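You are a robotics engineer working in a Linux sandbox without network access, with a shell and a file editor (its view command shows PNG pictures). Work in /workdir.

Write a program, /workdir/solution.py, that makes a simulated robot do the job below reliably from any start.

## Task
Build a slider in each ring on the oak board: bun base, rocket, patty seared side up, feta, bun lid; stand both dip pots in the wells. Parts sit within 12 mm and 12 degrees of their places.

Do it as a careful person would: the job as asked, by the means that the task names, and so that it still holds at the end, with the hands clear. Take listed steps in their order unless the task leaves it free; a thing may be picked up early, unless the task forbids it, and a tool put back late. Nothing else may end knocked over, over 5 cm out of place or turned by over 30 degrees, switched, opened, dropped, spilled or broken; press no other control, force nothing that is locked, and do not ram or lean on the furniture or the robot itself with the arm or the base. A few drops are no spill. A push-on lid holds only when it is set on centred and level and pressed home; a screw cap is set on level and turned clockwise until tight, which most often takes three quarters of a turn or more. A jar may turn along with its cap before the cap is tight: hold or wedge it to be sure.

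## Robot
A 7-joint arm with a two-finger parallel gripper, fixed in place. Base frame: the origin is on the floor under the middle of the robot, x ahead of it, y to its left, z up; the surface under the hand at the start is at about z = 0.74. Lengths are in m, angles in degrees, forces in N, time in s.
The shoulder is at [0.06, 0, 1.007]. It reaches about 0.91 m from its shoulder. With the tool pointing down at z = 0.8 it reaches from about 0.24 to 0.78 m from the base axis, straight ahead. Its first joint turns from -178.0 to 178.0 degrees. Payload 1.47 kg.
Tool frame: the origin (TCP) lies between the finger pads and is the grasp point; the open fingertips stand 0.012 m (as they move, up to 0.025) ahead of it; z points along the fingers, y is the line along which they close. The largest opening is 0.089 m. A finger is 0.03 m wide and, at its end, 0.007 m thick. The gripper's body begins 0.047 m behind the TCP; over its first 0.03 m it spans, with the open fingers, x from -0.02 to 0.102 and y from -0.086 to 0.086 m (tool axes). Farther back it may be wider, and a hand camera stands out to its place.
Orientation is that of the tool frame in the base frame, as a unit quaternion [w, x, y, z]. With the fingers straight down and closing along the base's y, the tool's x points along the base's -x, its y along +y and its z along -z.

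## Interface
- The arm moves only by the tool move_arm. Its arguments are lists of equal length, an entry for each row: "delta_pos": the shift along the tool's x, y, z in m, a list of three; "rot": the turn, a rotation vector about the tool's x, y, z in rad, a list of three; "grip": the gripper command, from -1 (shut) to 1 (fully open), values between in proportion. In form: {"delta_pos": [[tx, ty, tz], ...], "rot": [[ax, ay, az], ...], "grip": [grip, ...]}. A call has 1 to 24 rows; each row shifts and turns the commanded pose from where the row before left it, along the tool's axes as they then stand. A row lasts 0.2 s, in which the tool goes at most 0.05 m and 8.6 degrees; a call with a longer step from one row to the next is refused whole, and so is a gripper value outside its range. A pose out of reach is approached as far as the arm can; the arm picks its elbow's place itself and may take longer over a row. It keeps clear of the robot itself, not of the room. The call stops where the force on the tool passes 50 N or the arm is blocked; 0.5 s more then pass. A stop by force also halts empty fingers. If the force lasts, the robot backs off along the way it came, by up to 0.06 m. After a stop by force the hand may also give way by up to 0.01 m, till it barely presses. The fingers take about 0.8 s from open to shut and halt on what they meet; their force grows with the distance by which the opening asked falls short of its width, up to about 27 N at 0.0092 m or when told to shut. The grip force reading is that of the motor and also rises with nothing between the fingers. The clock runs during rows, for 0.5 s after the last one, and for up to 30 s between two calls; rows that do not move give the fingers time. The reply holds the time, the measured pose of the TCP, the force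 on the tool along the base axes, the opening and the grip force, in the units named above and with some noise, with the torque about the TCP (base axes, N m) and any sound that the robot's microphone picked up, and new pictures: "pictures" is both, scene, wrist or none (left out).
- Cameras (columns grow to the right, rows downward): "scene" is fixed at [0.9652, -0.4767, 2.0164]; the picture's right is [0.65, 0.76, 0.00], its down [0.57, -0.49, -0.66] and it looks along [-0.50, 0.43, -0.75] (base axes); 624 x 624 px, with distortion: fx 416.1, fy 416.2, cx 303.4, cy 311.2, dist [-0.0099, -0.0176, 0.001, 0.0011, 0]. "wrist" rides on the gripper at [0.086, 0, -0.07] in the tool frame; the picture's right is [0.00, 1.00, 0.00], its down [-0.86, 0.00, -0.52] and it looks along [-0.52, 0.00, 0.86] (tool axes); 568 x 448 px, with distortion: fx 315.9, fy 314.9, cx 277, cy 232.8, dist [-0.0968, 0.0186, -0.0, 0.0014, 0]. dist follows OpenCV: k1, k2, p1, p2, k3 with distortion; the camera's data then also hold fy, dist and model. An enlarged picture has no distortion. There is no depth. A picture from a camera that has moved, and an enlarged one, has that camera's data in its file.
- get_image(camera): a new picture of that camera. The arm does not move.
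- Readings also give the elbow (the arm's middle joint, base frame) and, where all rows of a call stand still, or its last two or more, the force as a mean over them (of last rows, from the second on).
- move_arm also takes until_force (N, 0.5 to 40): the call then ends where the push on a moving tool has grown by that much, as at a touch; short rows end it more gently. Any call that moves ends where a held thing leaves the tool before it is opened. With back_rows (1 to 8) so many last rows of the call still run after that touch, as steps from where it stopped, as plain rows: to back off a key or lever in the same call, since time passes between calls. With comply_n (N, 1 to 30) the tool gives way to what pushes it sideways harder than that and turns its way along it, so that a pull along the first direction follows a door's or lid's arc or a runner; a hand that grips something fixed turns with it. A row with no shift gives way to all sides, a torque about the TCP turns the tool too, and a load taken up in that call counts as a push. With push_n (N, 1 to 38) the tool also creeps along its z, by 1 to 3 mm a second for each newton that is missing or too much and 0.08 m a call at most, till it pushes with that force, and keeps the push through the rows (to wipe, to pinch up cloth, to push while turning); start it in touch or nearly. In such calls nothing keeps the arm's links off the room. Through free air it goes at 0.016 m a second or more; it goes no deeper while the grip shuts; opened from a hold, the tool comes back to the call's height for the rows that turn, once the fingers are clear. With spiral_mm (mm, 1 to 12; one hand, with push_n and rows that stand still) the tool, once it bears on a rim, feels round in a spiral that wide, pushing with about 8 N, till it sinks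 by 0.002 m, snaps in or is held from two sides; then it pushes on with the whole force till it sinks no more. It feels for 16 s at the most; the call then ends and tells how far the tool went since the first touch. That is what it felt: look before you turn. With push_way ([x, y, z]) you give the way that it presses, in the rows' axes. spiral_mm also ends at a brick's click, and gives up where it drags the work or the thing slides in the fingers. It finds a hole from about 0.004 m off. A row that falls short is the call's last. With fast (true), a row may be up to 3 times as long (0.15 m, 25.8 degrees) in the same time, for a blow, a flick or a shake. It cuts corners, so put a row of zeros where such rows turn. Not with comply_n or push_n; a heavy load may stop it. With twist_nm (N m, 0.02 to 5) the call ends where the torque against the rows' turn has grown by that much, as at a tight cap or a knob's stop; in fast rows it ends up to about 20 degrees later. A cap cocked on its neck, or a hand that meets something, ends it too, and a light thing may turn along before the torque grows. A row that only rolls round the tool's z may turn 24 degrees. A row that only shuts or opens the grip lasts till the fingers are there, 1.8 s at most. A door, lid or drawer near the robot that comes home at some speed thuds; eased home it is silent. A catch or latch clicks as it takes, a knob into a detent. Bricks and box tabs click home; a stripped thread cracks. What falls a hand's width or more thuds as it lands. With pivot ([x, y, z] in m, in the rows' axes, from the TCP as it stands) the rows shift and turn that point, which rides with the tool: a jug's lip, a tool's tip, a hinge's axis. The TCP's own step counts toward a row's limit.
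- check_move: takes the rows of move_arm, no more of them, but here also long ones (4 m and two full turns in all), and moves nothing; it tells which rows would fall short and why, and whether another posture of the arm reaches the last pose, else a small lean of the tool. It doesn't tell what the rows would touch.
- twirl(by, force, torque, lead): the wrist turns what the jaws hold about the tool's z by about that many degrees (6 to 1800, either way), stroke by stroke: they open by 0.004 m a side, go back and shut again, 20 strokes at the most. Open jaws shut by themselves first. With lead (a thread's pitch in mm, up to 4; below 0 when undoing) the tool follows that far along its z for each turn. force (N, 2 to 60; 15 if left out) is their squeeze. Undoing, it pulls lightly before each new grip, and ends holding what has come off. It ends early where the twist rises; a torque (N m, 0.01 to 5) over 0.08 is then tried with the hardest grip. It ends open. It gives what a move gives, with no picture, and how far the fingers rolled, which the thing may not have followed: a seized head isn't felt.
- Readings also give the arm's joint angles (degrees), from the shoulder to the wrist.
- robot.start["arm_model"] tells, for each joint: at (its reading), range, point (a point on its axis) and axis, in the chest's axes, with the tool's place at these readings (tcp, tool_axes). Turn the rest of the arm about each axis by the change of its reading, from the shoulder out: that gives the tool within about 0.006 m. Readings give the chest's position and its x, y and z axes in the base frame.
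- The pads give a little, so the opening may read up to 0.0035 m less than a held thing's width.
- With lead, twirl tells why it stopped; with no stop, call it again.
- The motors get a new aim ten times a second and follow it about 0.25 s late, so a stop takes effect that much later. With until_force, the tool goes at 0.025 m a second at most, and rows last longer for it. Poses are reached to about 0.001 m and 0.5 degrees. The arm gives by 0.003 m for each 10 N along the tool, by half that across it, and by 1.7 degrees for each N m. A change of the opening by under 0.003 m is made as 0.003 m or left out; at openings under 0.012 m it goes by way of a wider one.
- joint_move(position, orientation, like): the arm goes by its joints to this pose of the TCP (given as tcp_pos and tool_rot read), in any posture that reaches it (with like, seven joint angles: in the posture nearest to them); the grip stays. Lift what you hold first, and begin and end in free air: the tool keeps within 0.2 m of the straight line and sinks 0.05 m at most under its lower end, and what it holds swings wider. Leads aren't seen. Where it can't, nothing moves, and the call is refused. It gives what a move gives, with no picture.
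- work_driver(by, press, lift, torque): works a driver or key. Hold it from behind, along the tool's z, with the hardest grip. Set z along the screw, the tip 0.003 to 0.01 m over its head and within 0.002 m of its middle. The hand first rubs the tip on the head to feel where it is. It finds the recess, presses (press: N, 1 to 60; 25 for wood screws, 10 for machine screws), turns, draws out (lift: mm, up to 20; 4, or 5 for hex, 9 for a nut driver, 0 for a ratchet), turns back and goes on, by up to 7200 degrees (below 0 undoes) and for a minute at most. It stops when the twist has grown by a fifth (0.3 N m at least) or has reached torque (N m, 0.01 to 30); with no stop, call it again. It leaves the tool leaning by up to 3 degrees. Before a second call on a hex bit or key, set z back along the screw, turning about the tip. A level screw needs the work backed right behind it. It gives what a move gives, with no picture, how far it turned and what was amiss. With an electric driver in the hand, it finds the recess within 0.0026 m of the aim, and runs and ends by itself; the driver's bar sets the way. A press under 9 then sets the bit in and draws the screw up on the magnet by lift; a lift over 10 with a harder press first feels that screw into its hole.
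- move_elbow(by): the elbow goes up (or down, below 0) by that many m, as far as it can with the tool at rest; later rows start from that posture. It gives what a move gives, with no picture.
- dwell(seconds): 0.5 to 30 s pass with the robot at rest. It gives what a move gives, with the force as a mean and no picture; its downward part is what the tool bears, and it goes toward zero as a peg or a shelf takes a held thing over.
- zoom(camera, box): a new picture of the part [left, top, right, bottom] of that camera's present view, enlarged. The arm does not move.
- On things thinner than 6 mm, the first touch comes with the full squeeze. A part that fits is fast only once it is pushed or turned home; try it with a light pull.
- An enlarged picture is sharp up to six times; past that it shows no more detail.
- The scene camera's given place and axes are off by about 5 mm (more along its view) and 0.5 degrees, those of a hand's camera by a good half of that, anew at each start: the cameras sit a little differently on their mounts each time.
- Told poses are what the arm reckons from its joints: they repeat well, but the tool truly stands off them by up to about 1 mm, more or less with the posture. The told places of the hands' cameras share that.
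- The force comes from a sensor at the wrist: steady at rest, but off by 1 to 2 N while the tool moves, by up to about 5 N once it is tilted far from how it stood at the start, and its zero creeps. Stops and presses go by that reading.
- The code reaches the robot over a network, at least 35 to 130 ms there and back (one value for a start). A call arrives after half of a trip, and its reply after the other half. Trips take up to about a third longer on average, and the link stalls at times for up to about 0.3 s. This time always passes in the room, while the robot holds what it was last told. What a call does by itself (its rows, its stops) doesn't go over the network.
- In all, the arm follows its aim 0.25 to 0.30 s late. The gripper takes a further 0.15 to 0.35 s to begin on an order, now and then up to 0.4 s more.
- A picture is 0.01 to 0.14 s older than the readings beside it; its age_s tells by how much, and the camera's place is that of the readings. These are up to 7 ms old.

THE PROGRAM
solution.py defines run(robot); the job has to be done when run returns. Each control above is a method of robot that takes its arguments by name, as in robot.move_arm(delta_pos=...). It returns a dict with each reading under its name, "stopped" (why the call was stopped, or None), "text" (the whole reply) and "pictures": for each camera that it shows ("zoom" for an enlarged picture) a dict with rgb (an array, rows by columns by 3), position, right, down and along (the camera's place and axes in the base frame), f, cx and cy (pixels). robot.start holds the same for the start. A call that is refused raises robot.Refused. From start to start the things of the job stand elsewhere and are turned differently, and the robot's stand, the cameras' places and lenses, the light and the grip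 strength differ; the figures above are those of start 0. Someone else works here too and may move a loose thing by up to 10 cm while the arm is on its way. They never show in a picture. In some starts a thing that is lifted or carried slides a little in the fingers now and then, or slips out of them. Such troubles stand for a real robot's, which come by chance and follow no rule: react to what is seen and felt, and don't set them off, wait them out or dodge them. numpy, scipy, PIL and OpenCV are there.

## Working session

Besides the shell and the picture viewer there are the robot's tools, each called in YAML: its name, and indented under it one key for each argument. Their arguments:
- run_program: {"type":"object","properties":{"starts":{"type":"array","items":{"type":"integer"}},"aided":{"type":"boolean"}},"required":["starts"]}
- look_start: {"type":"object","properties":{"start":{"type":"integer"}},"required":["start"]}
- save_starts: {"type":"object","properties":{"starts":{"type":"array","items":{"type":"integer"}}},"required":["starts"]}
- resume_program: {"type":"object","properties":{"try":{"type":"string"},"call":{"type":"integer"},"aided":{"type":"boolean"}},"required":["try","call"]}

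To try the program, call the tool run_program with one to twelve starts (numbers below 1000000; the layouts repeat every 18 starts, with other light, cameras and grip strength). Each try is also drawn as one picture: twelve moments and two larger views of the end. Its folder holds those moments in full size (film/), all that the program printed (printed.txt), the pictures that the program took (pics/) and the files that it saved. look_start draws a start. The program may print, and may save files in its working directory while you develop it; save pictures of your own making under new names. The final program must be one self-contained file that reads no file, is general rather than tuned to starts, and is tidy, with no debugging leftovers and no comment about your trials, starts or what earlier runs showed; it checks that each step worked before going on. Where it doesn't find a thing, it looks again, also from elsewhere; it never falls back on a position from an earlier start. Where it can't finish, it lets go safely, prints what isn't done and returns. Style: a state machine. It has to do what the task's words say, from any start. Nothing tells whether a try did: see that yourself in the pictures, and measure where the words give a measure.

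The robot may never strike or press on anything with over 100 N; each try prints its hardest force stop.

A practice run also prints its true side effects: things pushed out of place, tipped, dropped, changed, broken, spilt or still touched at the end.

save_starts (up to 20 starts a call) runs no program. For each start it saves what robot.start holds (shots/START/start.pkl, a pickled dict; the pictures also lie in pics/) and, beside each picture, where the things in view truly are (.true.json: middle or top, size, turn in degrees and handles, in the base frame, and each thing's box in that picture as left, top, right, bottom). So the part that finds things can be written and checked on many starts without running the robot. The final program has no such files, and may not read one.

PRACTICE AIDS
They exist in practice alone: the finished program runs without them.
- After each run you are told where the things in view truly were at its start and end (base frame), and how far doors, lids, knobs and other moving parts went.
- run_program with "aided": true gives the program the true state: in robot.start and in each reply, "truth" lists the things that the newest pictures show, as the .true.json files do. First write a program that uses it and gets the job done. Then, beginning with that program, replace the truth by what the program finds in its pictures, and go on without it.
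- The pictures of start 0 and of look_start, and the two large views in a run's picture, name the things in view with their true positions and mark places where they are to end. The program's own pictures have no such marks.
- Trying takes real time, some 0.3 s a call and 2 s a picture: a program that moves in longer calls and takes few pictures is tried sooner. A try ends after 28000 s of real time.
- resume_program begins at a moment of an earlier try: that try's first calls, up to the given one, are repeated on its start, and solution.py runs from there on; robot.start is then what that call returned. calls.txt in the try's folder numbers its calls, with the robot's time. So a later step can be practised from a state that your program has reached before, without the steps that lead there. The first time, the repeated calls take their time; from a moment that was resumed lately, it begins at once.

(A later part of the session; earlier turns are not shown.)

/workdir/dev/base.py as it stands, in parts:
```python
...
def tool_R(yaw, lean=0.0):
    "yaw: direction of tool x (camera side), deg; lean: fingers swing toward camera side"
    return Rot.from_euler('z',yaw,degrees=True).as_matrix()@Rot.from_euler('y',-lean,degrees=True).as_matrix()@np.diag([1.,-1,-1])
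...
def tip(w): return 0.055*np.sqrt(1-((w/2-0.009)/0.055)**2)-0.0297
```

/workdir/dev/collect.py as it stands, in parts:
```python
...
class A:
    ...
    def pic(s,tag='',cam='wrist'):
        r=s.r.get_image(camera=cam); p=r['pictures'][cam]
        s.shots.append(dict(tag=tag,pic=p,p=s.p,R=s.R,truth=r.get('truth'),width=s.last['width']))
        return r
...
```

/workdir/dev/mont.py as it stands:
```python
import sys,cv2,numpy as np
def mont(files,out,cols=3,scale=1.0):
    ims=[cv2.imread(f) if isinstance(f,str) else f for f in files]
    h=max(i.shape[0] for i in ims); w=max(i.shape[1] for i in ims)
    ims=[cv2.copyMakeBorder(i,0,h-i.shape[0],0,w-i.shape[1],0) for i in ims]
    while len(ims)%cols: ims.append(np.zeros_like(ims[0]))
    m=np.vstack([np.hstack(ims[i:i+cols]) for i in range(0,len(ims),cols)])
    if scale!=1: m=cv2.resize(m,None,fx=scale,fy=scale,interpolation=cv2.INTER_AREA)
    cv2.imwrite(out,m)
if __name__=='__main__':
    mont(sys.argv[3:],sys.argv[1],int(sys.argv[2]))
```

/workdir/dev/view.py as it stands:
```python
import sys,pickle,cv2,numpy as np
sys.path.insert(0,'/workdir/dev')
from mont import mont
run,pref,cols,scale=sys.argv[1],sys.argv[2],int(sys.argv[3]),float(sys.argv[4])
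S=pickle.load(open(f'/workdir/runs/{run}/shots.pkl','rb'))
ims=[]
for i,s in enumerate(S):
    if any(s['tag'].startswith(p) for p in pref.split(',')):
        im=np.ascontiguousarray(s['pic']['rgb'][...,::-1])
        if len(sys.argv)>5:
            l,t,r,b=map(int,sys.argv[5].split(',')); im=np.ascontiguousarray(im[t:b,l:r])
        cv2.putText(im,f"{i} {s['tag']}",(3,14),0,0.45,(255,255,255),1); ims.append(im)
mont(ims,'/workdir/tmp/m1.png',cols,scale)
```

run_program:
  starts: [19,20,22,23,25,26,27,29,31,32,33,30]
  aided: true

```text
start 19: the program ran to its end; ended at 55 s after 48 calls; force stops 0; side effects: none; picture: runs/007_start19/film.png
truly, at the start (base frame, m): oak tasting board middle [0.456, 0.154, 0.749], turned 170.0 degrees; bun base middle [0.249, 0.405, 0.756], turned 0.0 degrees; bun base middle [0.214, 0.489, 0.753], turned -27.0 degrees; bun base middle [0.44, 0.434, 0.756], turned -176.0 degrees; rocket tuft middle [0.279, -0.087, 0.753], turned 43.0 degrees; rocket tuft middle [0.395, -0.099, 0.753], turned -95.0 degrees; rocket tuft middle [0.488, -0.123, 0.753], turned -176.0 degrees; goat patty middle [0.316, -0.21, 0.757], turned 150.0 degrees; goat patty middle [0.45, -0.195, 0.757], turned 80.0 degrees; goat patty middle [0.63, -0.146, 0.749], turned -34.0 degrees; feta slice middle [0.316, -0.297, 0.753], turned -150.0 degrees; feta slice middle [0.228, -0.211, 0.745], turned 51.0 degrees; feta slice middle [0.488, -0.297, 0.753], turned -56.0 degrees; bun lid middle [0.3, 0.56, 0.751], turned -99.0 degrees; bun lid middle [0.354, 0.347, 0.759], turned -143.0 degrees; bun lid middle [0.44, 0.347, 0.759], turned -96.0 degrees
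truly, at the end (base frame, m): oak tasting board middle [0.456, 0.154, 0.749], turned 170.0 degrees; bun base middle [0.249, 0.405, 0.756], turned 0.0 degrees; bun base middle [0.214, 0.489, 0.753], turned -27.0 degrees; bun base middle [0.44, 0.434, 0.756], turned -176.0 degrees; rocket tuft middle [0.279, -0.087, 0.753], turned 43.0 degrees; rocket tuft middle [0.395, -0.099, 0.753], turned -95.0 degrees; rocket tuft middle [0.488, -0.123, 0.753], turned -176.0 degrees; goat patty middle [0.316, -0.21, 0.757], turned 150.0 degrees; goat patty middle [0.45, -0.195, 0.757], turned 80.0 degrees; goat patty middle [0.63, -0.146, 0.749], turned -34.0 degrees; feta slice middle [0.316, -0.297, 0.753], turned -150.0 degrees; feta slice middle [0.228, -0.211, 0.745], turned 51.0 degrees; feta slice middle [0.488, -0.297, 0.753], turned -56.0 degrees; bun lid middle [0.3, 0.56, 0.751], turned -99.0 degrees; bun lid middle [0.354, 0.347, 0.759], turned -143.0 degrees; bun lid middle [0.44, 0.347, 0.759], turned -96.0 degrees
no look {'name': 'rocket tuft', 'centre': [0.279, -0.087, 0.753], 'size': [0.05, 0.05, 0.01], 'yaw': 43.0, 'tilt': 0, 'foot_top_z': [0.748, 0.758]}
15

start 20: the program ran to its end; ended at 64 s after 54 calls; force stops 0; side effects: none; picture: runs/007_start20/film.png
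truly, at the start (base frame, m): oak tasting board middle [0.584, 0.071, 0.749], turned -99.0 degrees; bun base middle [0.393, 0.425, 0.756], turned 45.0 degrees; bun base middle [0.476, 0.462, 0.748], turned -85.0 degrees; bun base middle [0.587, 0.463, 0.748], turned -117.0 degrees; rocket tuft middle [0.385, -0.17, 0.745], turned -123.0 degrees; rocket tuft middle [0.429, -0.084, 0.745], turned 72.0 degrees; rocket tuft middle [0.658, -0.14, 0.753], turned 14.0 degrees; goat patty middle [0.467, -0.244, 0.757], turned 110.0 degrees; goat patty middle [0.552, -0.26, 0.757], turned -163.0 degrees; goat patty middle [0.749, -0.156, 0.749], turned -101.0 degrees; feta slice middle [0.395, -0.351, 0.745], turned 151.0 degrees; feta slice middle [0.552, -0.347, 0.753], turned -103.0 degrees; feta slice middle [0.669, -0.324, 0.753], turned -178.0 degrees; bun lid middle [0.416, 0.298, 0.759], turned 171.0 degrees; bun lid middle [0.502, 0.3, 0.759], turned -142.0 degrees; bun lid middle [0.582, 0.34, 0.759], turned -91.0 degrees
truly, at the end (base frame, m): oak tasting board middle [0.584, 0.071, 0.749], turned -99.0 degrees; bun base middle [0.393, 0.425, 0.756], turned 45.0 degrees; bun base middle [0.476, 0.462, 0.748], turned -85.0 degrees; bun base middle [0.587, 0.463, 0.748], turned -117.0 degrees; goat patty middle [0.749, -0.156, 0.749], turned -101.0 degrees; bun lid middle [0.416, 0.298, 0.759], turned 171.0 degrees; bun lid middle [0.502, 0.3, 0.759], turned -142.0 degrees; bun lid middle [0.582, 0.34, 0.759], turned -91.0 degrees; dip pot middle [0.661, 0.35, 0.766], turned 74.0 degrees; dip pot middle [0.759, 0.326, 0.758], turned 25.0 degrees; bun board middle [0.544, 0.344, 0.744], turned -89.0 degrees
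17

start 22: the program ran to its end; ended at 67 s after 50 calls; force stops 0; side effects: none; picture: runs/007_start22/film.png
truly, at the start (base frame, m): oak tasting board middle [0.597, -0.09, 0.749], turned -90.0 degrees; bun base middle [0.507, 0.224, 0.756], turned -178.0 degrees; bun base middle [0.415, 0.35, 0.748], turned 87.0 degrees; bun base middle [0.59, 0.234, 0.756], turned -176.0 degrees; rocket tuft middle [0.497, -0.295, 0.753], turned 127.0 degrees; rocket tuft middle [0.388, -0.3, 0.745], turned 118.0 degrees; rocket tuft middle [0.759, -0.349, 0.745], turned 25.0 degrees; goat patty middle [0.392, -0.398, 0.749], turned -160.0 degrees; goat patty middle [0.541, -0.378, 0.757], turned 116.0 degrees; goat patty middle [0.67, -0.314, 0.757], turned -41.0 degrees; feta slice middle [0.427, -0.475, 0.753], turned -24.0 degrees; feta slice middle [0.552, -0.497, 0.753], turned -103.0 degrees; feta slice middle [0.638, -0.497, 0.753], turned -56.0 degrees; bun lid middle [0.369, 0.151, 0.757], turned -39.0 degrees; bun lid middle [0.504, 0.147, 0.759], turned -143.0 degrees; bun lid middle [0.59, 0.347, 0.751], turned 103.0 degrees
truly, at the end (base frame, m): oak tasting board middle [0.597, -0.09, 0.749], turned -90.0 degrees; bun base middle [0.507, 0.224, 0.756], turned -178.0 degrees; bun base middle [0.415, 0.35, 0.748], turned 87.0 degrees; bun base middle [0.59, 0.234, 0.756], turned -176.0 degrees; rocket tuft middle [0.497, -0.295, 0.753], turned 127.0 degrees; rocket tuft middle [0.388, -0.3, 0.745], turned 118.0 degrees; rocket tuft middle [0.759, -0.349, 0.745], turned 25.0 degrees; goat patty middle [0.392, -0.398, 0.749], turned -160.0 degrees; goat patty middle [0.541, -0.378, 0.757], turned 116.0 degrees; goat patty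 middle [0.67, -0.314, 0.757], turned -41.0 degrees; feta slice middle [0.427, -0.475, 0.753], turned -24.0 degrees; feta slice middle [0.552, -0.497, 0.753], turned -103.0 degrees; feta slice middle [0.638, -0.497, 0.753], turned -56.0 degrees; bun lid middle [0.369, 0.151, 0.757], turned -39.0 degrees; bun lid middle [0.504, 0.147, 0.759], turned -143.0 degrees; bun lid middle [0.59, 0.347, 0.751], turned 103.0 degrees
15

start 23: the program ran to its end; ended at 56 s after 52 calls; force stops 0; side effects: none; picture: runs/007_start23/film.png
truly, at the start (base frame, m): oak tasting board middle [0.497, 0.06, 0.749], turned -90.0 degrees; bun base middle [0.293, 0.377, 0.756], turned 30.0 degrees; bun base middle [0.389, 0.348, 0.756], turned -90.0 degrees; bun base middle [0.49, 0.383, 0.756], turned -176.0 degrees; rocket tuft middle [0.362, -0.137, 0.753], turned -48.0 degrees; rocket tuft middle [0.538, -0.173, 0.753], turned -176.0 degrees; goat patty middle [0.303, -0.259, 0.753], turned 125.0 degrees; goat patty middle [0.452, -0.26, 0.757], turned -163.0 degrees; goat patty middle [0.645, -0.142, 0.749], turned 131.0 degrees; feta slice middle [0.366, -0.347, 0.753], turned -150.0 degrees; feta slice middle [0.452, -0.347, 0.753], turned -103.0 degrees; feta slice middle [0.524, -0.297, 0.753], turned -79.0 degrees; bun lid middle [0.318, 0.297, 0.759], turned 170.0 degrees; bun lid middle [0.335, 0.496, 0.751], turned 122.0 degrees; bun lid middle [0.49, 0.297, 0.759], turned -96.0 degrees; dip pot middle [0.672, 0.383, 0.758], turned 17.0 degrees
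truly, at the end (base frame, m): oak tasting board middle [0.497, 0.06, 0.749], turned -90.0 degrees; bun base middle [0.293, 0.377, 0.756], turned 30.0 degrees; bun base middle [0.389, 0.348, 0.756], turned -90.0 degrees; bun base middle [0.49, 0.383, 0.756], turned -176.0 degrees; rocket tuft middle [0.362, -0.137, 0.753], turned -48.0 degrees; rocket tuft middle [0.538, -0.173, 0.753], turned -176.0 degrees; goat patty middle [0.303, -0.259, 0.753], turned 125.0 degrees; goat patty middle [0.452, -0.26, 0.757], turned -163.0 degrees; goat patty middle [0.645, -0.142, 0.749], turned 131.0 degrees; feta slice middle [0.366, -0.347, 0.753], turned -150.0 degrees; feta slice middle [0.452, -0.347, 0.753], turned -103.0 degrees; feta slice middle [0.524, -0.297, 0.753], turned -79.0 degrees; bun lid middle [0.318, 0.297, 0.759], turned 170.0 degrees; bun lid middle [0.335, 0.496, 0.751], turned 122.0 degrees; bun lid middle [0.49, 0.297, 0.759], turned -96.0 degrees; dip pot middle [0.672, 0.383, 0.758], turned 17.0 degrees
16

start 25: the program ran to its end; ended at 61 s after 54 calls; force stops 0; side effects: none; picture: runs/007_start25/film.png
truly, at the start (base frame, m): oak tasting board middle [0.559, -0.111, 0.749], turned -16.0 degrees; bun base middle [0.372, 0.219, 0.756], turned 4.0 degrees; bun base middle [0.358, 0.363, 0.748], turned 47.0 degrees; bun base middle [0.526, 0.258, 0.756], turned 74.0 degrees; rocket tuft middle [0.35, -0.298, 0.749], turned -179.0 degrees; rocket tuft middle [0.435, -0.326, 0.753], turned -176.0 degrees; rocket tuft middle [0.608, -0.399, 0.753], turned 49.0 degrees; goat patty middle [0.357, -0.374, 0.754], turned 62.0 degrees; goat patty middle [0.455, -0.421, 0.757], turned 80.0 degrees; goat patty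 middle [0.77, -0.331, 0.749], turned 170.0 degrees; feta slice middle [0.38, -0.467, 0.753], turned 75.0 degrees; feta slice middle [0.502, -0.497, 0.753], turned -103.0 degrees; feta slice middle [0.647, -0.499, 0.75], turned 179.0 degrees; bun lid middle [0.368, 0.147, 0.759], turned 170.0 degrees; bun lid middle [0.454, 0.147, 0.759], turned -143.0 degrees; bun lid middle [0.54, 0.147, 0.759], turned -96.0 degrees
truly, at the end (base frame, m): oak tasting board middle [0.559, -0.111, 0.749], turned -16.0 degrees; bun base middle [0.372, 0.219, 0.756], turned 4.0 degrees; bun base middle [0.358, 0.363, 0.748], turned 47.0 degrees; bun base middle [0.526, 0.258, 0.756], turned 74.0 degrees; goat patty middle [0.77, -0.331, 0.749], turned 170.0 degrees; bun lid middle [0.368, 0.147, 0.759], turned 170.0 degrees; bun lid middle [0.454, 0.147, 0.759], turned -143.0 degrees; bun lid middle [0.54, 0.147, 0.759], turned -96.0 degrees; dip pot middle [0.701, 0.145, 0.758], turned -8.0 degrees; dip pot middle [0.725, 0.234, 0.758], turned -105.0 degrees; bun board middle [0.497, 0.19, 0.744], turned -90.0 degrees
17

start 26: the program ran to its end; ended at 58 s after 54 calls; force stops 0; side effects: none; picture: runs/007_start26/film.png
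truly, at the start (base frame, m): oak tasting board middle [0.498, -0.023, 0.749], turned -90.0 degrees; bun base middle [0.318, 0.284, 0.756], turned 90.0 degrees; bun base middle [0.404, 0.284, 0.756], turned 137.0 degrees; bun base middle [0.49, 0.284, 0.756], turned -176.0 degrees; rocket tuft middle [0.318, -0.206, 0.745], turned -138.0 degrees; rocket tuft middle [0.49, -0.267, 0.753], turned -148.0 degrees; rocket tuft middle [0.713, -0.204, 0.745], turned 167.0 degrees; goat patty middle [0.295, -0.307, 0.753], turned -45.0 degrees; goat patty middle [0.444, -0.368, 0.757], turned -163.0 degrees; goat patty middle [0.652, -0.358, 0.749], turned -121.0 degrees; feta slice middle [0.358, -0.455, 0.753], turned -150.0 degrees; feta slice middle [0.444, -0.455, 0.753], turned -103.0 degrees; feta slice middle [0.568, -0.452, 0.753], turned 37.0 degrees; bun lid middle [0.318, 0.197, 0.759], turned 170.0 degrees; bun lid middle [0.461, 0.196, 0.759], turned -123.0 degrees; bun lid middle [0.395, 0.408, 0.751], turned 15.0 degrees
truly, at the end (base frame, m): oak tasting board middle [0.498, -0.023, 0.749], turned -90.0 degrees; bun base middle [0.318, 0.284, 0.756], turned 90.0 degrees; bun base middle [0.404, 0.284, 0.756], turned 137.0 degrees; bun base middle [0.49, 0.284, 0.756], turned -176.0 degrees; goat patty middle [0.444, -0.368, 0.757], turned -163.0 degrees; goat patty middle [0.652, -0.358, 0.749], turned -121.0 degrees; bun lid middle [0.318, 0.197, 0.759], turned 170.0 degrees; bun lid middle [0.461, 0.196, 0.759], turned -123.0 degrees; bun lid middle [0.395, 0.408, 0.751], turned 15.0 degrees; dip pot middle [0.649, 0.318, 0.758], turned 124.0 degrees; dip pot middle [0.635, 0.193, 0.762], turned -45.0 degrees; bun board middle [0.447, 0.24,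 0.744], turned -90.0 degrees
17

start 27: the program ran to its end; ended at 65 s after 54 calls; force stops 0; side effects: none; picture: runs/007_start27/film.png
truly, at the start (base frame, m): oak tasting board middle [0.597, -0.088, 0.749], turned -161.0 degrees; bun base middle [0.392, 0.258, 0.756], turned 42.0 degrees; bun base middle [0.504, 0.233, 0.756], turned 137.0 degrees; bun base middle [0.523, 0.331, 0.748], turned 31.0 degrees; rocket tuft middle [0.479, -0.276, 0.752], turned 11.0 degrees; rocket tuft middle [0.388, -0.265, 0.745], turned -156.0 degrees; rocket tuft middle [0.638, -0.323, 0.753], turned -176.0 degrees; goat patty middle [0.695, -0.45, 0.754], turned 168.0 degrees; goat patty middle [0.515, -0.415, 0.757], turned -172.0 degrees; goat patty middle [0.733, -0.331, 0.749], turned -173.0 degrees; feta slice middle [0.387, -0.436, 0.745], turned -168.0 degrees; feta slice middle [0.552, -0.497, 0.753], turned -103.0 degrees; feta slice middle [0.556, -0.334, 0.753], turned 11.0 degrees; bun lid middle [0.418, 0.147, 0.759], turned 170.0 degrees; bun lid middle [0.504, 0.147, 0.759], turned -143.0 degrees; bun lid middle [0.59, 0.147, 0.759], turned -96.0 degrees
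truly, at the end (base frame, m): oak tasting board middle [0.597, -0.088, 0.749], turned -161.0 degrees; bun base middle [0.392, 0.258, 0.756], turned 42.0 degrees; bun base middle [0.504, 0.233, 0.756], turned 137.0 degrees; bun base middle [0.523, 0.331, 0.748], turned 31.0 degrees; bun lid middle [0.418, 0.147, 0.759], turned 170.0 degrees; bun lid middle [0.504, 0.147, 0.759], turned -143.0 degrees; bun lid middle [0.59, 0.147, 0.759], turned -96.0 degrees; dip pot middle [0.671, 0.269, 0.766], turned -120.0 degrees; dip pot middle [0.763, 0.205, 0.758], turned -104.0 degrees; bun board middle [0.547, 0.19, 0.744], turned -90.0 degrees
truly, parts that move: brown carton left bottom flap turns from 90 (shut) to 0 (open) degrees: 0 at the start, 0 to 0 on the way, 0 at the end
17

start 29: the program ran to its end; ended at 56 s after 54 calls; force stops 0; side effects: none; picture: runs/007_start29/film.png
truly, at the start (base frame, m): oak tasting board middle [0.503, 0.065, 0.749], turned -88.0 degrees; bun base middle [0.325, 0.488, 0.748], turned -95.0 degrees; bun base middle [0.421, 0.508, 0.748], turned -34.0 degrees; bun base middle [0.458, 0.392, 0.756], turned 85.0 degrees; rocket tuft middle [0.445, -0.145, 0.753], turned 28.0 degrees; rocket tuft middle [0.296, -0.114, 0.745], turned -71.0 degrees; rocket tuft middle [0.64, -0.116, 0.745], turned -99.0 degrees; goat patty middle [0.369, -0.327, 0.757], turned -3.0 degrees; goat patty middle [0.456, -0.235, 0.757], turned -164.0 degrees; goat patty middle [0.597, -0.235, 0.754], turned -16.0 degrees; feta slice middle [0.271, -0.245, 0.745], turned 35.0 degrees; feta slice middle [0.538, -0.347, 0.753], turned -56.0 degrees; bun lid middle [0.316, 0.372, 0.759], turned 87.0 degrees; bun lid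 middle [0.404, 0.297, 0.759], turned -143.0 degrees; bun lid middle [0.49, 0.297, 0.759], turned -96.0 degrees; dip pot middle [0.644, 0.3, 0.758], turned 6.0 degrees
truly, at the end (base frame, m): oak tasting board middle [0.503, 0.065, 0.749], turned -88.0 degrees; bun base middle [0.325, 0.488, 0.748], turned -95.0 degrees; bun base middle [0.421, 0.508, 0.748], turned -34.0 degrees; bun base middle [0.458, 0.392, 0.756], turned 85.0 degrees; rocket tuft middle [0.445, -0.145, 0.753], turned 28.0 degrees; rocket tuft middle [0.64, -0.116, 0.745], turned -99.0 degrees; goat patty middle [0.369, -0.327, 0.757], turned -3.0 degrees; goat patty middle [0.456, -0.235, 0.757], turned -164.0 degrees; goat patty middle [0.597, -0.235, 0.754], turned -16.0 degrees; feta slice middle [0.538, -0.347, 0.753], turned -56.0 degrees; bun lid middle [0.316, 0.372, 0.759], turned 87.0 degrees; bun lid middle [0.404, 0.297, 0.759], turned -143.0 degrees; bun lid middle [0.49, 0.297, 0.759], turned -96.0 degrees; dip pot middle [0.644, 0.3, 0.758], turned 6.0 degrees; dip pot middle [0.574, 0.318, 0.766], turned 95.0 degrees; bun board middle [0.447, 0.34, 0.744], turned -90.0 degrees
17

start 31: the program ran to its end; ended at 49 s after 48 calls; force stops 0; side effects: none; picture: runs/007_start31/film.png
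truly, at the start (base frame, m): oak tasting board middle [0.46, -0.079, 0.749], turned -89.0 degrees; bun base middle [0.318, 0.324, 0.748], turned -20.0 degrees; bun base middle [0.43, 0.328, 0.748], turned -23.0 degrees; bun base middle [0.44, 0.234, 0.756], turned -176.0 degrees; rocket tuft middle [0.23, -0.318, 0.745], turned -75.0 degrees; rocket tuft middle [0.378, -0.285, 0.753], turned 161.0 degrees; rocket tuft middle [0.615, -0.426, 0.745], turned 115.0 degrees; goat patty middle [0.328, -0.388, 0.757], turned 148.0 degrees; goat patty middle [0.414, -0.391, 0.757], turned -165.0 degrees; goat patty middle [0.662, -0.313, 0.749], turned 102.0 degrees; feta slice middle [0.236, -0.394, 0.745], turned 119.0 degrees; feta slice middle [0.278, -0.47, 0.753], turned 1.0 degrees; feta slice middle [0.497, -0.481, 0.753], turned -58.0 degrees; bun lid middle [0.234, 0.156, 0.759], turned 161.0 degrees; bun lid middle [0.354, 0.147, 0.759], turned -143.0 degrees; bun lid middle [0.44, 0.147, 0.759], turned -96.0 degrees
truly, at the end (base frame, m): oak tasting board middle [0.46, -0.079, 0.749], turned -89.0 degrees; bun base middle [0.318, 0.324, 0.748], turned -20.0 degrees; bun base middle [0.43, 0.328, 0.748], turned -23.0 degrees; bun base middle [0.44, 0.234, 0.756], turned -176.0 degrees; rocket tuft middle [0.23, -0.318, 0.745], turned -75.0 degrees; rocket tuft middle [0.378, -0.285, 0.753], turned 161.0 degrees; rocket tuft middle [0.615, -0.426, 0.745], turned 115.0 degrees; goat patty middle [0.328, -0.388, 0.757], turned 148.0 degrees; goat patty middle [0.414, -0.391, 0.757], turned -165.0 degrees; goat patty middle [0.662, -0.313, 0.749], turned 102.0 degrees; feta slice middle [0.236, -0.394, 0.745], turned 119.0 degrees; feta slice middle [0.278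, -0.47, 0.753], turned 1.0 degrees; feta slice middle [0.497, -0.481, 0.753], turned -58.0 degrees; bun lid middle [0.234, 0.156, 0.759], turned 161.0 degrees; bun lid middle [0.354, 0.147, 0.759], turned -143.0 degrees; bun lid middle [0.44, 0.147, 0.759], turned -96.0 degrees
no look {'name': 'bun lid', 'centre': [0.234, 0.156, 0.759], 'size': [0.054, 0.054, 0.022], 'yaw': 161.0, 'tilt': 0, 'foot_top_z': [0.748, 0.769]}
15

start 32: the program ran to its end; ended at 67 s after 54 calls; force stops 0; side effects: none; picture: runs/007_start32/film.png
truly, at the start (base frame, m): oak tasting board middle [0.542, 0.015, 0.749], turned -86.0 degrees; bun base middle [0.355, 0.384, 0.755], turned -122.0 degrees; bun base middle [0.502, 0.434, 0.748], turned -69.0 degrees; bun base middle [0.54, 0.334, 0.756], turned -176.0 degrees; rocket tuft middle [0.395, -0.215, 0.753], turned 100.0 degrees; rocket tuft middle [0.525, -0.192, 0.753], turned 152.0 degrees; rocket tuft middle [0.776, -0.164, 0.745], turned -174.0 degrees; goat patty middle [0.422, -0.289, 0.757], turned -101.0 degrees; goat patty middle [0.554, -0.349, 0.757], turned 6.0 degrees; goat patty middle [0.63, -0.292, 0.757], turned -11.0 degrees; feta slice middle [0.333, -0.409, 0.745], turned -21.0 degrees; feta slice middle [0.464, -0.393, 0.753], turned -10.0 degrees; feta slice middle [0.656, -0.389, 0.753], turned -129.0 degrees; bun lid middle [0.368, 0.247, 0.759], turned 170.0 degrees; bun lid middle [0.454, 0.247, 0.759], turned -143.0 degrees; bun lid middle [0.54, 0.247, 0.759], turned -96.0 degrees
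truly, at the end (base frame, m): oak tasting board middle [0.542, 0.015, 0.749], turned -86.0 degrees; bun base middle [0.355, 0.384, 0.755], turned -122.0 degrees; bun base middle [0.502, 0.434, 0.748], turned -69.0 degrees; bun base middle [0.54, 0.334, 0.756], turned -176.0 degrees; bun lid middle [0.368, 0.247, 0.759], turned 170.0 degrees; bun lid middle [0.454, 0.247, 0.759], turned -143.0 degrees; bun lid middle [0.54, 0.247, 0.759], turned -96.0 degrees; dip pot middle [0.701, 0.358, 0.758], turned -64.0 degrees; dip pot middle [0.726, 0.254, 0.758], turned -161.0 degrees; bun board middle [0.497, 0.29, 0.744], turned -90.0 degrees
truly, parts that move: brown carton left wall turns from 90 (shut) to 0 (open) degrees: 2 at the start, 2 to 2 on the way, 2 at the end; brown carton left bottom flap turns from 90 (shut) to 0 (open) degrees: 0 at the start, 0 to 0 on the way, 0 at the end; brown carton back bottom flap turns from 90 (shut) to 0 (open) degrees: 0 at the start, 0 to 0 on the way, 0 at the end
17

start 33: the program ran to its end; ended at 64 s after 54 calls; force stops 0; side effects: none; picture: runs/007_start33/film.png
truly, at the start (base frame, m): oak tasting board middle [0.438, 0.044, 0.749], turned 171.0 degrees; bun base middle [0.354, 0.346, 0.756], turned -66.0 degrees; bun base middle [0.257, 0.392, 0.753], turned -154.0 degrees; bun base middle [0.433, 0.385, 0.755], turned 89.0 degrees; rocket tuft middle [0.558, -0.12, 0.745], turned -78.0 degrees; goat patty middle [0.333, -0.274, 0.757], turned -123.0 degrees; goat patty middle [0.672, -0.231, 0.749], turned 119.0 degrees; bun lid middle [0.436, 0.46, 0.751], turned -77.0 degrees; bun lid middle [0.354, 0.247, 0.759], turned -143.0 degrees; bun lid middle [0.44, 0.247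, 0.759], turned -96.0 degrees; dip pot middle [0.579, 0.38, 0.763], turned 146.0 degrees; dip pot middle [0.565, 0.288, 0.766], turned -53.0 degrees; bun board middle [0.397, 0.29, 0.744], turned -90.0 degrees
truly, at the end (base frame, m): oak tasting board middle [0.438, 0.044, 0.749], turned 171.0 degrees; bun base middle [0.354, 0.346, 0.756], turned -66.0 degrees; bun base middle [0.257, 0.392, 0.753], turned -154.0 degrees; bun base middle [0.433, 0.385, 0.755], turned 89.0 degrees; goat patty middle [0.333, -0.274, 0.757], turned -123.0 degrees; goat patty middle [0.672, -0.231, 0.749], turned 119.0 degrees; bun lid middle [0.436, 0.46, 0.751], turned -77.0 degrees; bun lid middle [0.354, 0.247, 0.759], turned -143.0 degrees; bun lid middle [0.44, 0.247, 0.759], turned -96.0 degrees; dip pot middle [0.579, 0.38, 0.763], turned 146.0 degrees; dip pot middle [0.565, 0.288, 0.766], turned -53.0 degrees; bun board middle [0.397, 0.29, 0.744], turned -90.0 degrees
17

start 30: the program ran to its end; ended at 61 s after 54 calls; force stops 0; side effects: none; picture: runs/007_start30/film.png
truly, at the start (base frame, m): oak tasting board middle [0.46, -0.02, 0.749], turned -3.0 degrees; bun base middle [0.388, 0.403, 0.748], turned -64.0 degrees; bun base middle [0.216, 0.295, 0.753], turned 140.0 degrees; bun base middle [0.423, 0.286, 0.756], turned -76.0 degrees; rocket tuft middle [0.308, -0.181, 0.745], turned -154.0 degrees; rocket tuft middle [0.467, -0.253, 0.753], turned 0.0 degrees; rocket tuft middle [0.498, -0.334, 0.753], turned 169.0 degrees; goat patty middle [0.29, -0.365, 0.757], turned 49.0 degrees; goat patty middle [0.402, -0.36, 0.757], turned -163.0 degrees; goat patty middle [0.572, -0.201, 0.749], turned 139.0 degrees; bun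 lid middle [0.268, 0.197, 0.759], turned 170.0 degrees; bun lid middle [0.317, 0.289, 0.759], turned -53.0 degrees; bun lid middle [0.44, 0.197, 0.759], turned -96.0 degrees; dip pot middle [0.515, 0.254, 0.766], turned -2.0 degrees; dip pot middle [0.62, 0.191, 0.758], turned 19.0 degrees; bun board middle [0.397, 0.24, 0.744], turned -90.0 degrees
truly, at the end (base frame, m): oak tasting board middle [0.46, -0.02, 0.749], turned -3.0 degrees; bun base middle [0.388, 0.403, 0.748], turned -64.0 degrees; bun base middle [0.216, 0.295, 0.753], turned 140.0 degrees; bun base middle [0.423, 0.286, 0.756], turned -76.0 degrees; goat patty middle [0.29, -0.365, 0.757], turned 49.0 degrees; goat patty middle [0.402, -0.36, 0.757], turned -163.0 degrees; goat patty middle [0.572, -0.201, 0.749], turned 139.0 degrees; bun lid middle [0.268, 0.197, 0.759], turned 170.0 degrees; bun lid middle [0.317, 0.289, 0.759], turned -53.0 degrees; bun lid middle [0.44, 0.197, 0.759], turned -96.0 degrees; dip pot middle [0.515, 0.254, 0.766], turned -2.0 degrees; dip pot middle [0.62, 0.191, 0.758], turned 19.0 degrees; bun board middle [0.397, 0.24, 0.744], turned -90.0 degrees
17
```

```bash
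cd /workdir; cat > dev/data.py <<'E'
import pickle,glob,json,re,os,numpy as np
KIND={'bun base':'base','bun lid':'lid','rocket tuft':'rocket','goat patty':'patty','feta slice':'feta','dip pot':'pot'}
def add(things,ts):
    for t in ts or []:
        if not any(u['name']==t['name'] and np.linalg.norm(np.subtract(u['centre'],t['centre']))<0.01 for u in things): things.append(t)
def load(pattern='00[67]_start*'):
    out={}
    for d in sorted(glob.glob('/workdir/runs/'+pattern)):
        s=int(re.search(r'start(\d+)',d).group(1))
        S=pickle.load(open(d+'/shots.pkl','rb')); things=[]
        for q in S: add(things,q['truth'])
        for c in('scene','wrist'): add(things,json.load(open(f'/workdir/shots/{s%18}/pics/000_{c}.true.json'))['things'])
        out[s]=(S,things)
    return out
E
cat > tmp/b.py <<'E'
import sys; sys.path.insert(0,'/workdir/dev')
from data import *; import cv2
from mont import mont
D=load()
def project(pic,P):
    d=P-pic['position']; z=d@pic['along']; x=d@pic['right']/z; y=d@pic['down']/z
    k1,k2,p1,p2,k3=pic.get('dist',np.zeros(5)); r2=x*x+y*y; f=1+k1*r2+k2*r2*r2+k3*r2**3
    xd=x*f+2*p1*x*y+p2*(r2+2*x*x); yd=y*f+p1*(r2+2*y*y)+2*p2*x*y
    return pic['f']*xd+pic['cx'],pic.get('fy',pic['f'])*yd+pic['cy']
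ims=[]
for s,(S,T) in D.items():
    print(s,len([t for t in T if t['name'] in KIND]),[(KIND[t['name']],t['tilt']) for t in T if t['name'] in KIND and t['tilt']],[(t['name'][:4],t['centre'][:2],t['size'],t['yaw']) for t in T if t['name'] in('filling board',)], [t['name'] for t in T if t['name'] not in KIND and 'board' not in t['name']])
for s in (17,25):
    S,T=D[s]; b=[t for t in T if t['name'].startswith('oak')][0]
    a=np.radians(b['yaw']); u,v=np.meshgrid(np.arange(-170,170,.5)/1000,np.arange(100,-100,-.5)/1000)
    P=np.stack([b['centre'][0]+u*np.cos(a)-v*np.sin(a),b['centre'][1]+u*np.sin(a)+v*np.cos(a),0*u+0.758],-1)
    for q in [q for q in S if q['tag']=='board'][1:4:2]:
        mx,my=project(q['pic'],P); im=cv2.remap(q['pic']['rgb'],mx.astype('f4'),my.astype('f4'),cv2.INTER_CUBIC)[...,::-1].copy()
        cv2.rectangle(im,(40,30),(640,370),(0,255,0),1); ims.append(im)
mont(ims,'/workdir/tmp/m1.png',2)
E
python3 tmp/b.py
```

```text
16 17 [('rocket', 16), ('lid', 18)] [('fill', [0.523, -0.309], [0.26, 0.26, 0.008], -85.0)] ['press base', 'pump stand', 'orange t-shirt', 'blue t-shirt', 'brown carton left bottom flap']
17 17 [] [('fill', [0.552, -0.21], [0.26, 0.26, 0.008], -90.0)] ['press base', 'pump stand', 'orange t-shirt', 'blue t-shirt', 'feta box']
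3 17 [('base', 15), ('rocket', 10), ('patty', 15), ('feta', 13), ('lid', 10)] [('fill', [0.402, -0.31], [0.26, 0.26, 0.008], -90.0)] ['press base', 'pump stand', 'orange t-shirt', 'blue t-shirt']
19 17 [('base', 13)] [] []
20 17 [] [('fill', [0.552, -0.26], [0.26, 0.26, 0.008], -90.0)] ['press base', 'pump stand', 'orange t-shirt', 'blue t-shirt', 'breadcrumb box', 'feta box']
22 15 [('lid', 16)] [] []
23 17 [('patty', 12)] [] []
25 17 [('rocket', 10), ('patty', 13), ('feta', 13)] [('fill', [0.502, -0.41], [0.26, 0.26, 0.008], -90.0)] ['press base', 'pump stand', 'orange t-shirt', 'blue t-shirt']
26 17 [('patty', 12), ('pot', 15)] [('fill', [0.444, -0.368], [0.26, 0.26, 0.008], -90.0)] ['press base', 'pump stand', 'orange t-shirt', 'blue t-shirt']
27 17 [('rocket', 18), ('patty', 14)] [('fill', [0.552, -0.41], [0.26, 0.26, 0.008], -90.0)] ['press base', 'brown carton left bottom flap', 'pump stand', 'orange t-shirt', 'blue t-shirt', 'breadcrumb box', 'feta box']
29 17 [('patty', 13)] [] []
30 17 [('base', 14), ('feta', 14)] [('fill', [0.402, -0.36], [0.26, 0.26, 0.008], -90.0)] ['pump stand', 'orange t-shirt', 'blue t-shirt']
31 17 [('feta', 21)] [] []
32 17 [('base', 19), ('feta', 21)] [('fill', [0.523, -0.311], [0.26, 0.26, 0.008], -91.0)] ['label feeder', 'press base', 'pump stand', 'brown carton left wall', 'brown carton left bottom flap', 'brown carton back bottom flap', 'orange t-shirt', 'blue t-shirt', 'breadcrumb box', 'feta box']
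33 17 [('base', 14), ('base', 18), ('pot', 19)] [('fill', [0.414, -0.309], [0.26, 0.26, 0.008], -90.0)] ['press base', 'pump stand', 'breadcrumb box', 'orange t-shirt', 'blue t-shirt', 'feta box']
```

View /workdir/tmp/m1.png

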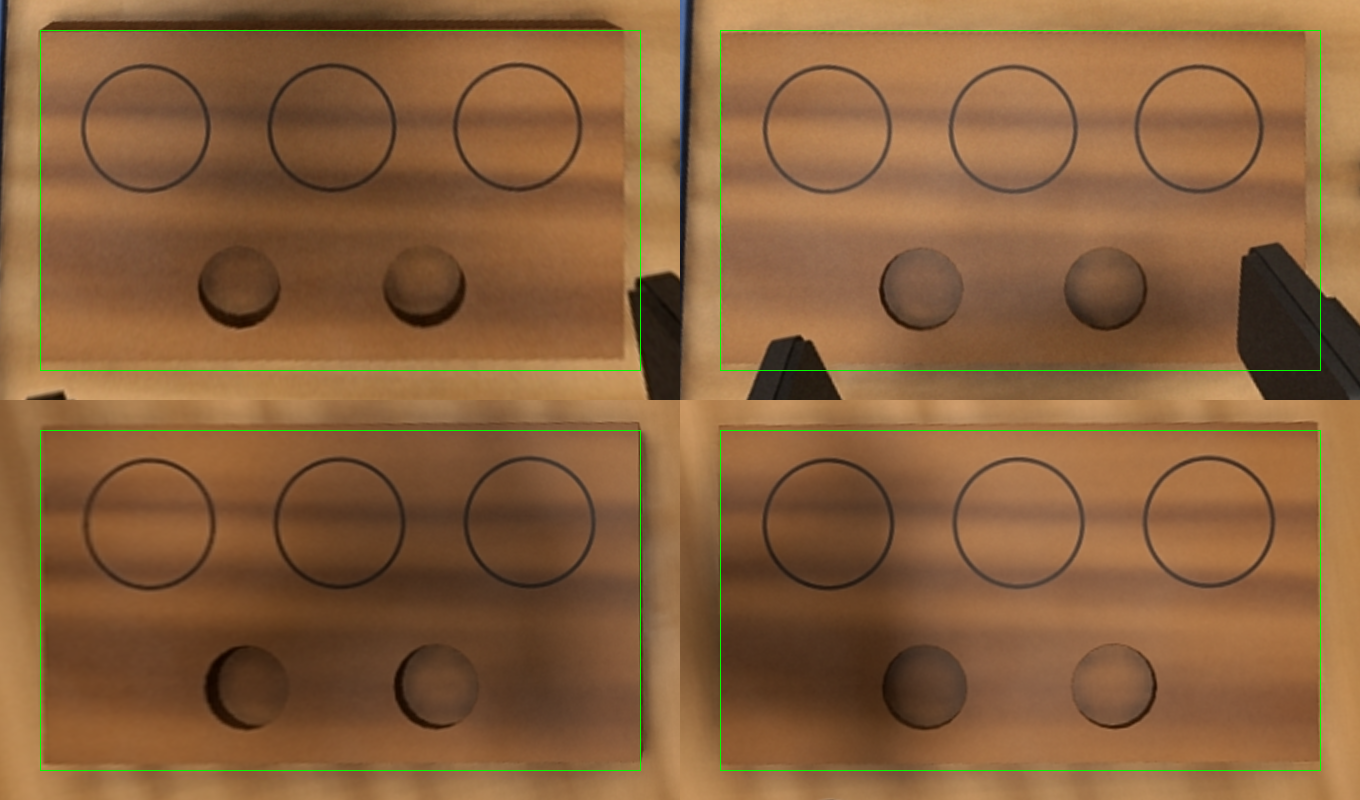

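```bash
cd /workdir
cat > tmp/c.py <<'E'
import sys; sys.path.insert(0,'/workdir/dev')
from data import *; import cv2
np.set_printoptions(precision=2,suppress=True,linewidth=200)
D=load()
def project(pic,P):
    d=P-pic['position']; z=d@pic['along']; x=d@pic['right']/z; y=d@pic['down']/z
    k1,k2,p1,p2,k3=pic.get('dist',np.zeros(5)); r2=x*x+y*y; f=1+k1*r2+k2*r2*r2+k3*r2**3
    xd=x*f+2*p1*x*y+p2*(r2+2*x*x); yd=y*f+p1*(r2+2*y*y)+2*p2*x*y
    return pic['f']*xd+pic['cx'],pic.get('fy',pic['f'])*yd+pic['cy']
def feat(px):
    l=np.log(px.astype(float)+6); return np.stack([l[...,0]-l[...,1],l[...,2]-l[...,1],l[...,1]],-1)
allpts={}
for s,(S,T) in D.items():
    f=feat(S[0]['pic']['rgb'][:280]).reshape(-1,3); m=(f[:,0]>0.05)&(f[:,1]<-0.15)&(f[:,1]>-0.8); wood=np.median(f[m],0)
    row={}
    for q in S:
        if not q['tag'].startswith('close'): continue
        t=q['target']; c=np.array(t['centre'])+[0,0,t['size'][2]/2]
        u,v=np.meshgrid(np.linspace(-.012,.012,12),np.linspace(-.012,.012,12))
        x,y=project(q['pic'],c+np.stack([u,v,0*u],-1)); px=q['pic']['rgb'][y.round().astype(int),x.round().astype(int)]
        ff=feat(px).reshape(-1,3); row.setdefault(KIND[t['name']],[]).append(ff)
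    w2=[np.median((lambda f:f[(f[:,0]>0.05)&(f[:,1]<-0.15)&(f[:,1]>-0.8)])(feat(q['pic']['rgb'][:280]).reshape(-1,3)),0) for q in S[:9]]
    print(s,'wood',wood,np.std(w2,0),' '.join(f"{k}{np.median(np.vstack(row[k]),0)-wood}" for k in ['base','feta','pot','lid','patty','rocket'] if k in row))
    for k in row: allpts.setdefault(k,[]).append(np.vstack(row[k])-wood)
    allpts.setdefault('all',[]).append(f[::20]-wood)
im=np.full((900,900,3),255,np.uint8)
col=dict(all=(170,170,170),base=(0,200,200),feta=(255,0,0),pot=(255,0,255),lid=(0,100,255),patty=(0,0,128),rocket=(0,160,0))
for k in col:
    p=np.vstack(allpts[k]); x=(450+p[:,0]*400).astype(int).clip(0,899); y=(450-p[:,1]*400).astype(int).clip(0,899); im[y,x]=col[k]
for g in np.arange(-1,1.01,.2):
    cv2.putText(im,'%.1f'%g,(int(450+g*400)-10,890),0,.4,(0,0,0)); cv2.putText(im,'%.1f'%g,(2,int(450-g*400)),0,.4,(0,0,0))
cv2.imwrite('/workdir/tmp/m1.png',im)
E
python3 tmp/c.py
```

```text
16 wood [ 0.17 -0.36  5.18] [0.   0.01 0.05] base[-0.17  0.14  0.38] feta[-0.2   0.29  0.38] pot[-0.2   0.24  0.36] lid[ 0.06 -0.28  0.07] patty[ 0.28  0.05 -0.91] rocket[-0.43 -0.46 -0.36]
17 wood [ 0.28 -0.43  4.91] [0.   0.01 0.07] base[-0.17  0.11  0.46] feta[-0.22  0.28  0.46] pot[-0.21  0.24  0.51] lid[ 0.06 -0.28  0.14] patty[ 0.3   0.02 -0.96] rocket[-0.43 -0.49 -0.34]
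3 wood [ 0.33 -0.44  4.8 ] [0.   0.01 0.06] base[-0.17  0.08  0.25] feta[-0.21  0.27  0.3 ] pot[-0.22  0.24  0.3 ] lid[ 0.07 -0.29 -0.05] patty[ 0.3   0.02 -1.14] rocket[-0.43 -0.52 -0.54]
19 wood [ 0.25 -0.41  5.  ] [0.   0.01 0.07] base[-0.16  0.1   0.37] feta[-0.21  0.28  0.32] lid[ 0.07 -0.29 -0.06] patty[ 0.29  0.03 -1.09] rocket[-0.42 -0.49 -0.59]
20 wood [ 0.28 -0.33  4.88] [0.   0.01 0.07] base[-0.18  0.1   0.46] feta[-0.21  0.28  0.4 ] pot[-0.22  0.23  0.32] lid[ 0.06 -0.28  0.16] patty[ 0.3   0.04 -1.  ] rocket[-0.43 -0.47 -0.51]
22 wood [ 0.24 -0.38  4.86] [0.   0.01 0.06] base[-0.17  0.11  0.49] feta[-0.21  0.27  0.49] lid[ 0.06 -0.28  0.08] patty[ 0.28  0.04 -0.87] rocket[-0.44 -0.47 -0.34]
23 wood [ 0.34 -0.48  4.84] [0.01 0.01 0.05] base[-0.16  0.11  0.42] feta[-0.21  0.28  0.45] pot[-0.21  0.25  0.33] lid[ 0.07 -0.29  0.07] patty[ 0.31  0.01 -0.97] rocket[-0.42 -0.51 -0.37]
25 wood [ 0.31 -0.46  5.  ] [0.01 0.02 0.1 ] base[-0.16  0.08  0.26] feta[-0.21  0.28  0.27] pot[-0.21  0.24  0.34] lid[ 0.07 -0.3  -0.13] patty[ 0.32 -0.02 -1.09] rocket[-0.43 -0.54 -0.58]
26 wood [ 0.2  -0.38  4.97] [0.   0.01 0.06] base[-0.15  0.08  0.19] feta[-0.2   0.28  0.37] pot[-0.2   0.24  0.32] lid[ 0.08 -0.29  0.01] patty[ 0.29  0.03 -1.1 ] rocket[-0.43 -0.5  -0.59]
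27 wood [ 0.3  -0.42  4.93] [0.01 0.01 0.07] base[-0.17  0.09  0.36] feta[-0.22  0.28  0.43] pot[-0.22  0.24  0.4 ] lid[ 0.06 -0.28  0.08] patty[ 0.31 -0.   -1.06] rocket[-0.44 -0.48 -0.38]
29 wood [ 0.28 -0.42  5.02] [0.   0.01 0.06] base[-0.16  0.1   0.36] feta[-0.2   0.27  0.14] pot[-0.21  0.24  0.29] lid[ 0.07 -0.29 -0.02] patty[ 0.29  0.03 -1.03] rocket[-0.42 -0.49 -0.49]
30 wood [ 0.27 -0.42  5.1 ] [0.   0.01 0.07] base[-0.15  0.09  0.22] feta[-0.21  0.28  0.28] pot[-0.21  0.25  0.36] lid[ 0.08 -0.3  -0.14] patty[ 0.3   0.03 -1.06] rocket[-0.42 -0.49 -0.47]
31 wood [ 0.31 -0.46  4.92] [0.   0.01 0.06] base[-0.15  0.09  0.19] feta[-0.21  0.28  0.27] lid[ 0.09 -0.3  -0.19] patty[ 0.3   0.02 -0.97] rocket[-0.42 -0.48 -0.58]
32 wood [ 0.29 -0.46  4.91] [0.01 0.01 0.06] base[-0.17  0.11  0.38] feta[-0.21  0.28  0.35] pot[-0.21  0.24  0.34] lid[ 0.06 -0.29  0.05] patty[ 0.31 -0.   -0.98] rocket[-0.43 -0.52 -0.48]
33 wood [ 0.26 -0.43  5.02] [0.   0.01 0.07] base[-0.15  0.09  0.27] feta[-0.21  0.28  0.33] pot[-0.2   0.23  0.33] lid[ 0.08 -0.29 -0.08] patty[ 0.28  0.04 -1.11] rocket[-0.42 -0.49 -0.6 ]
```

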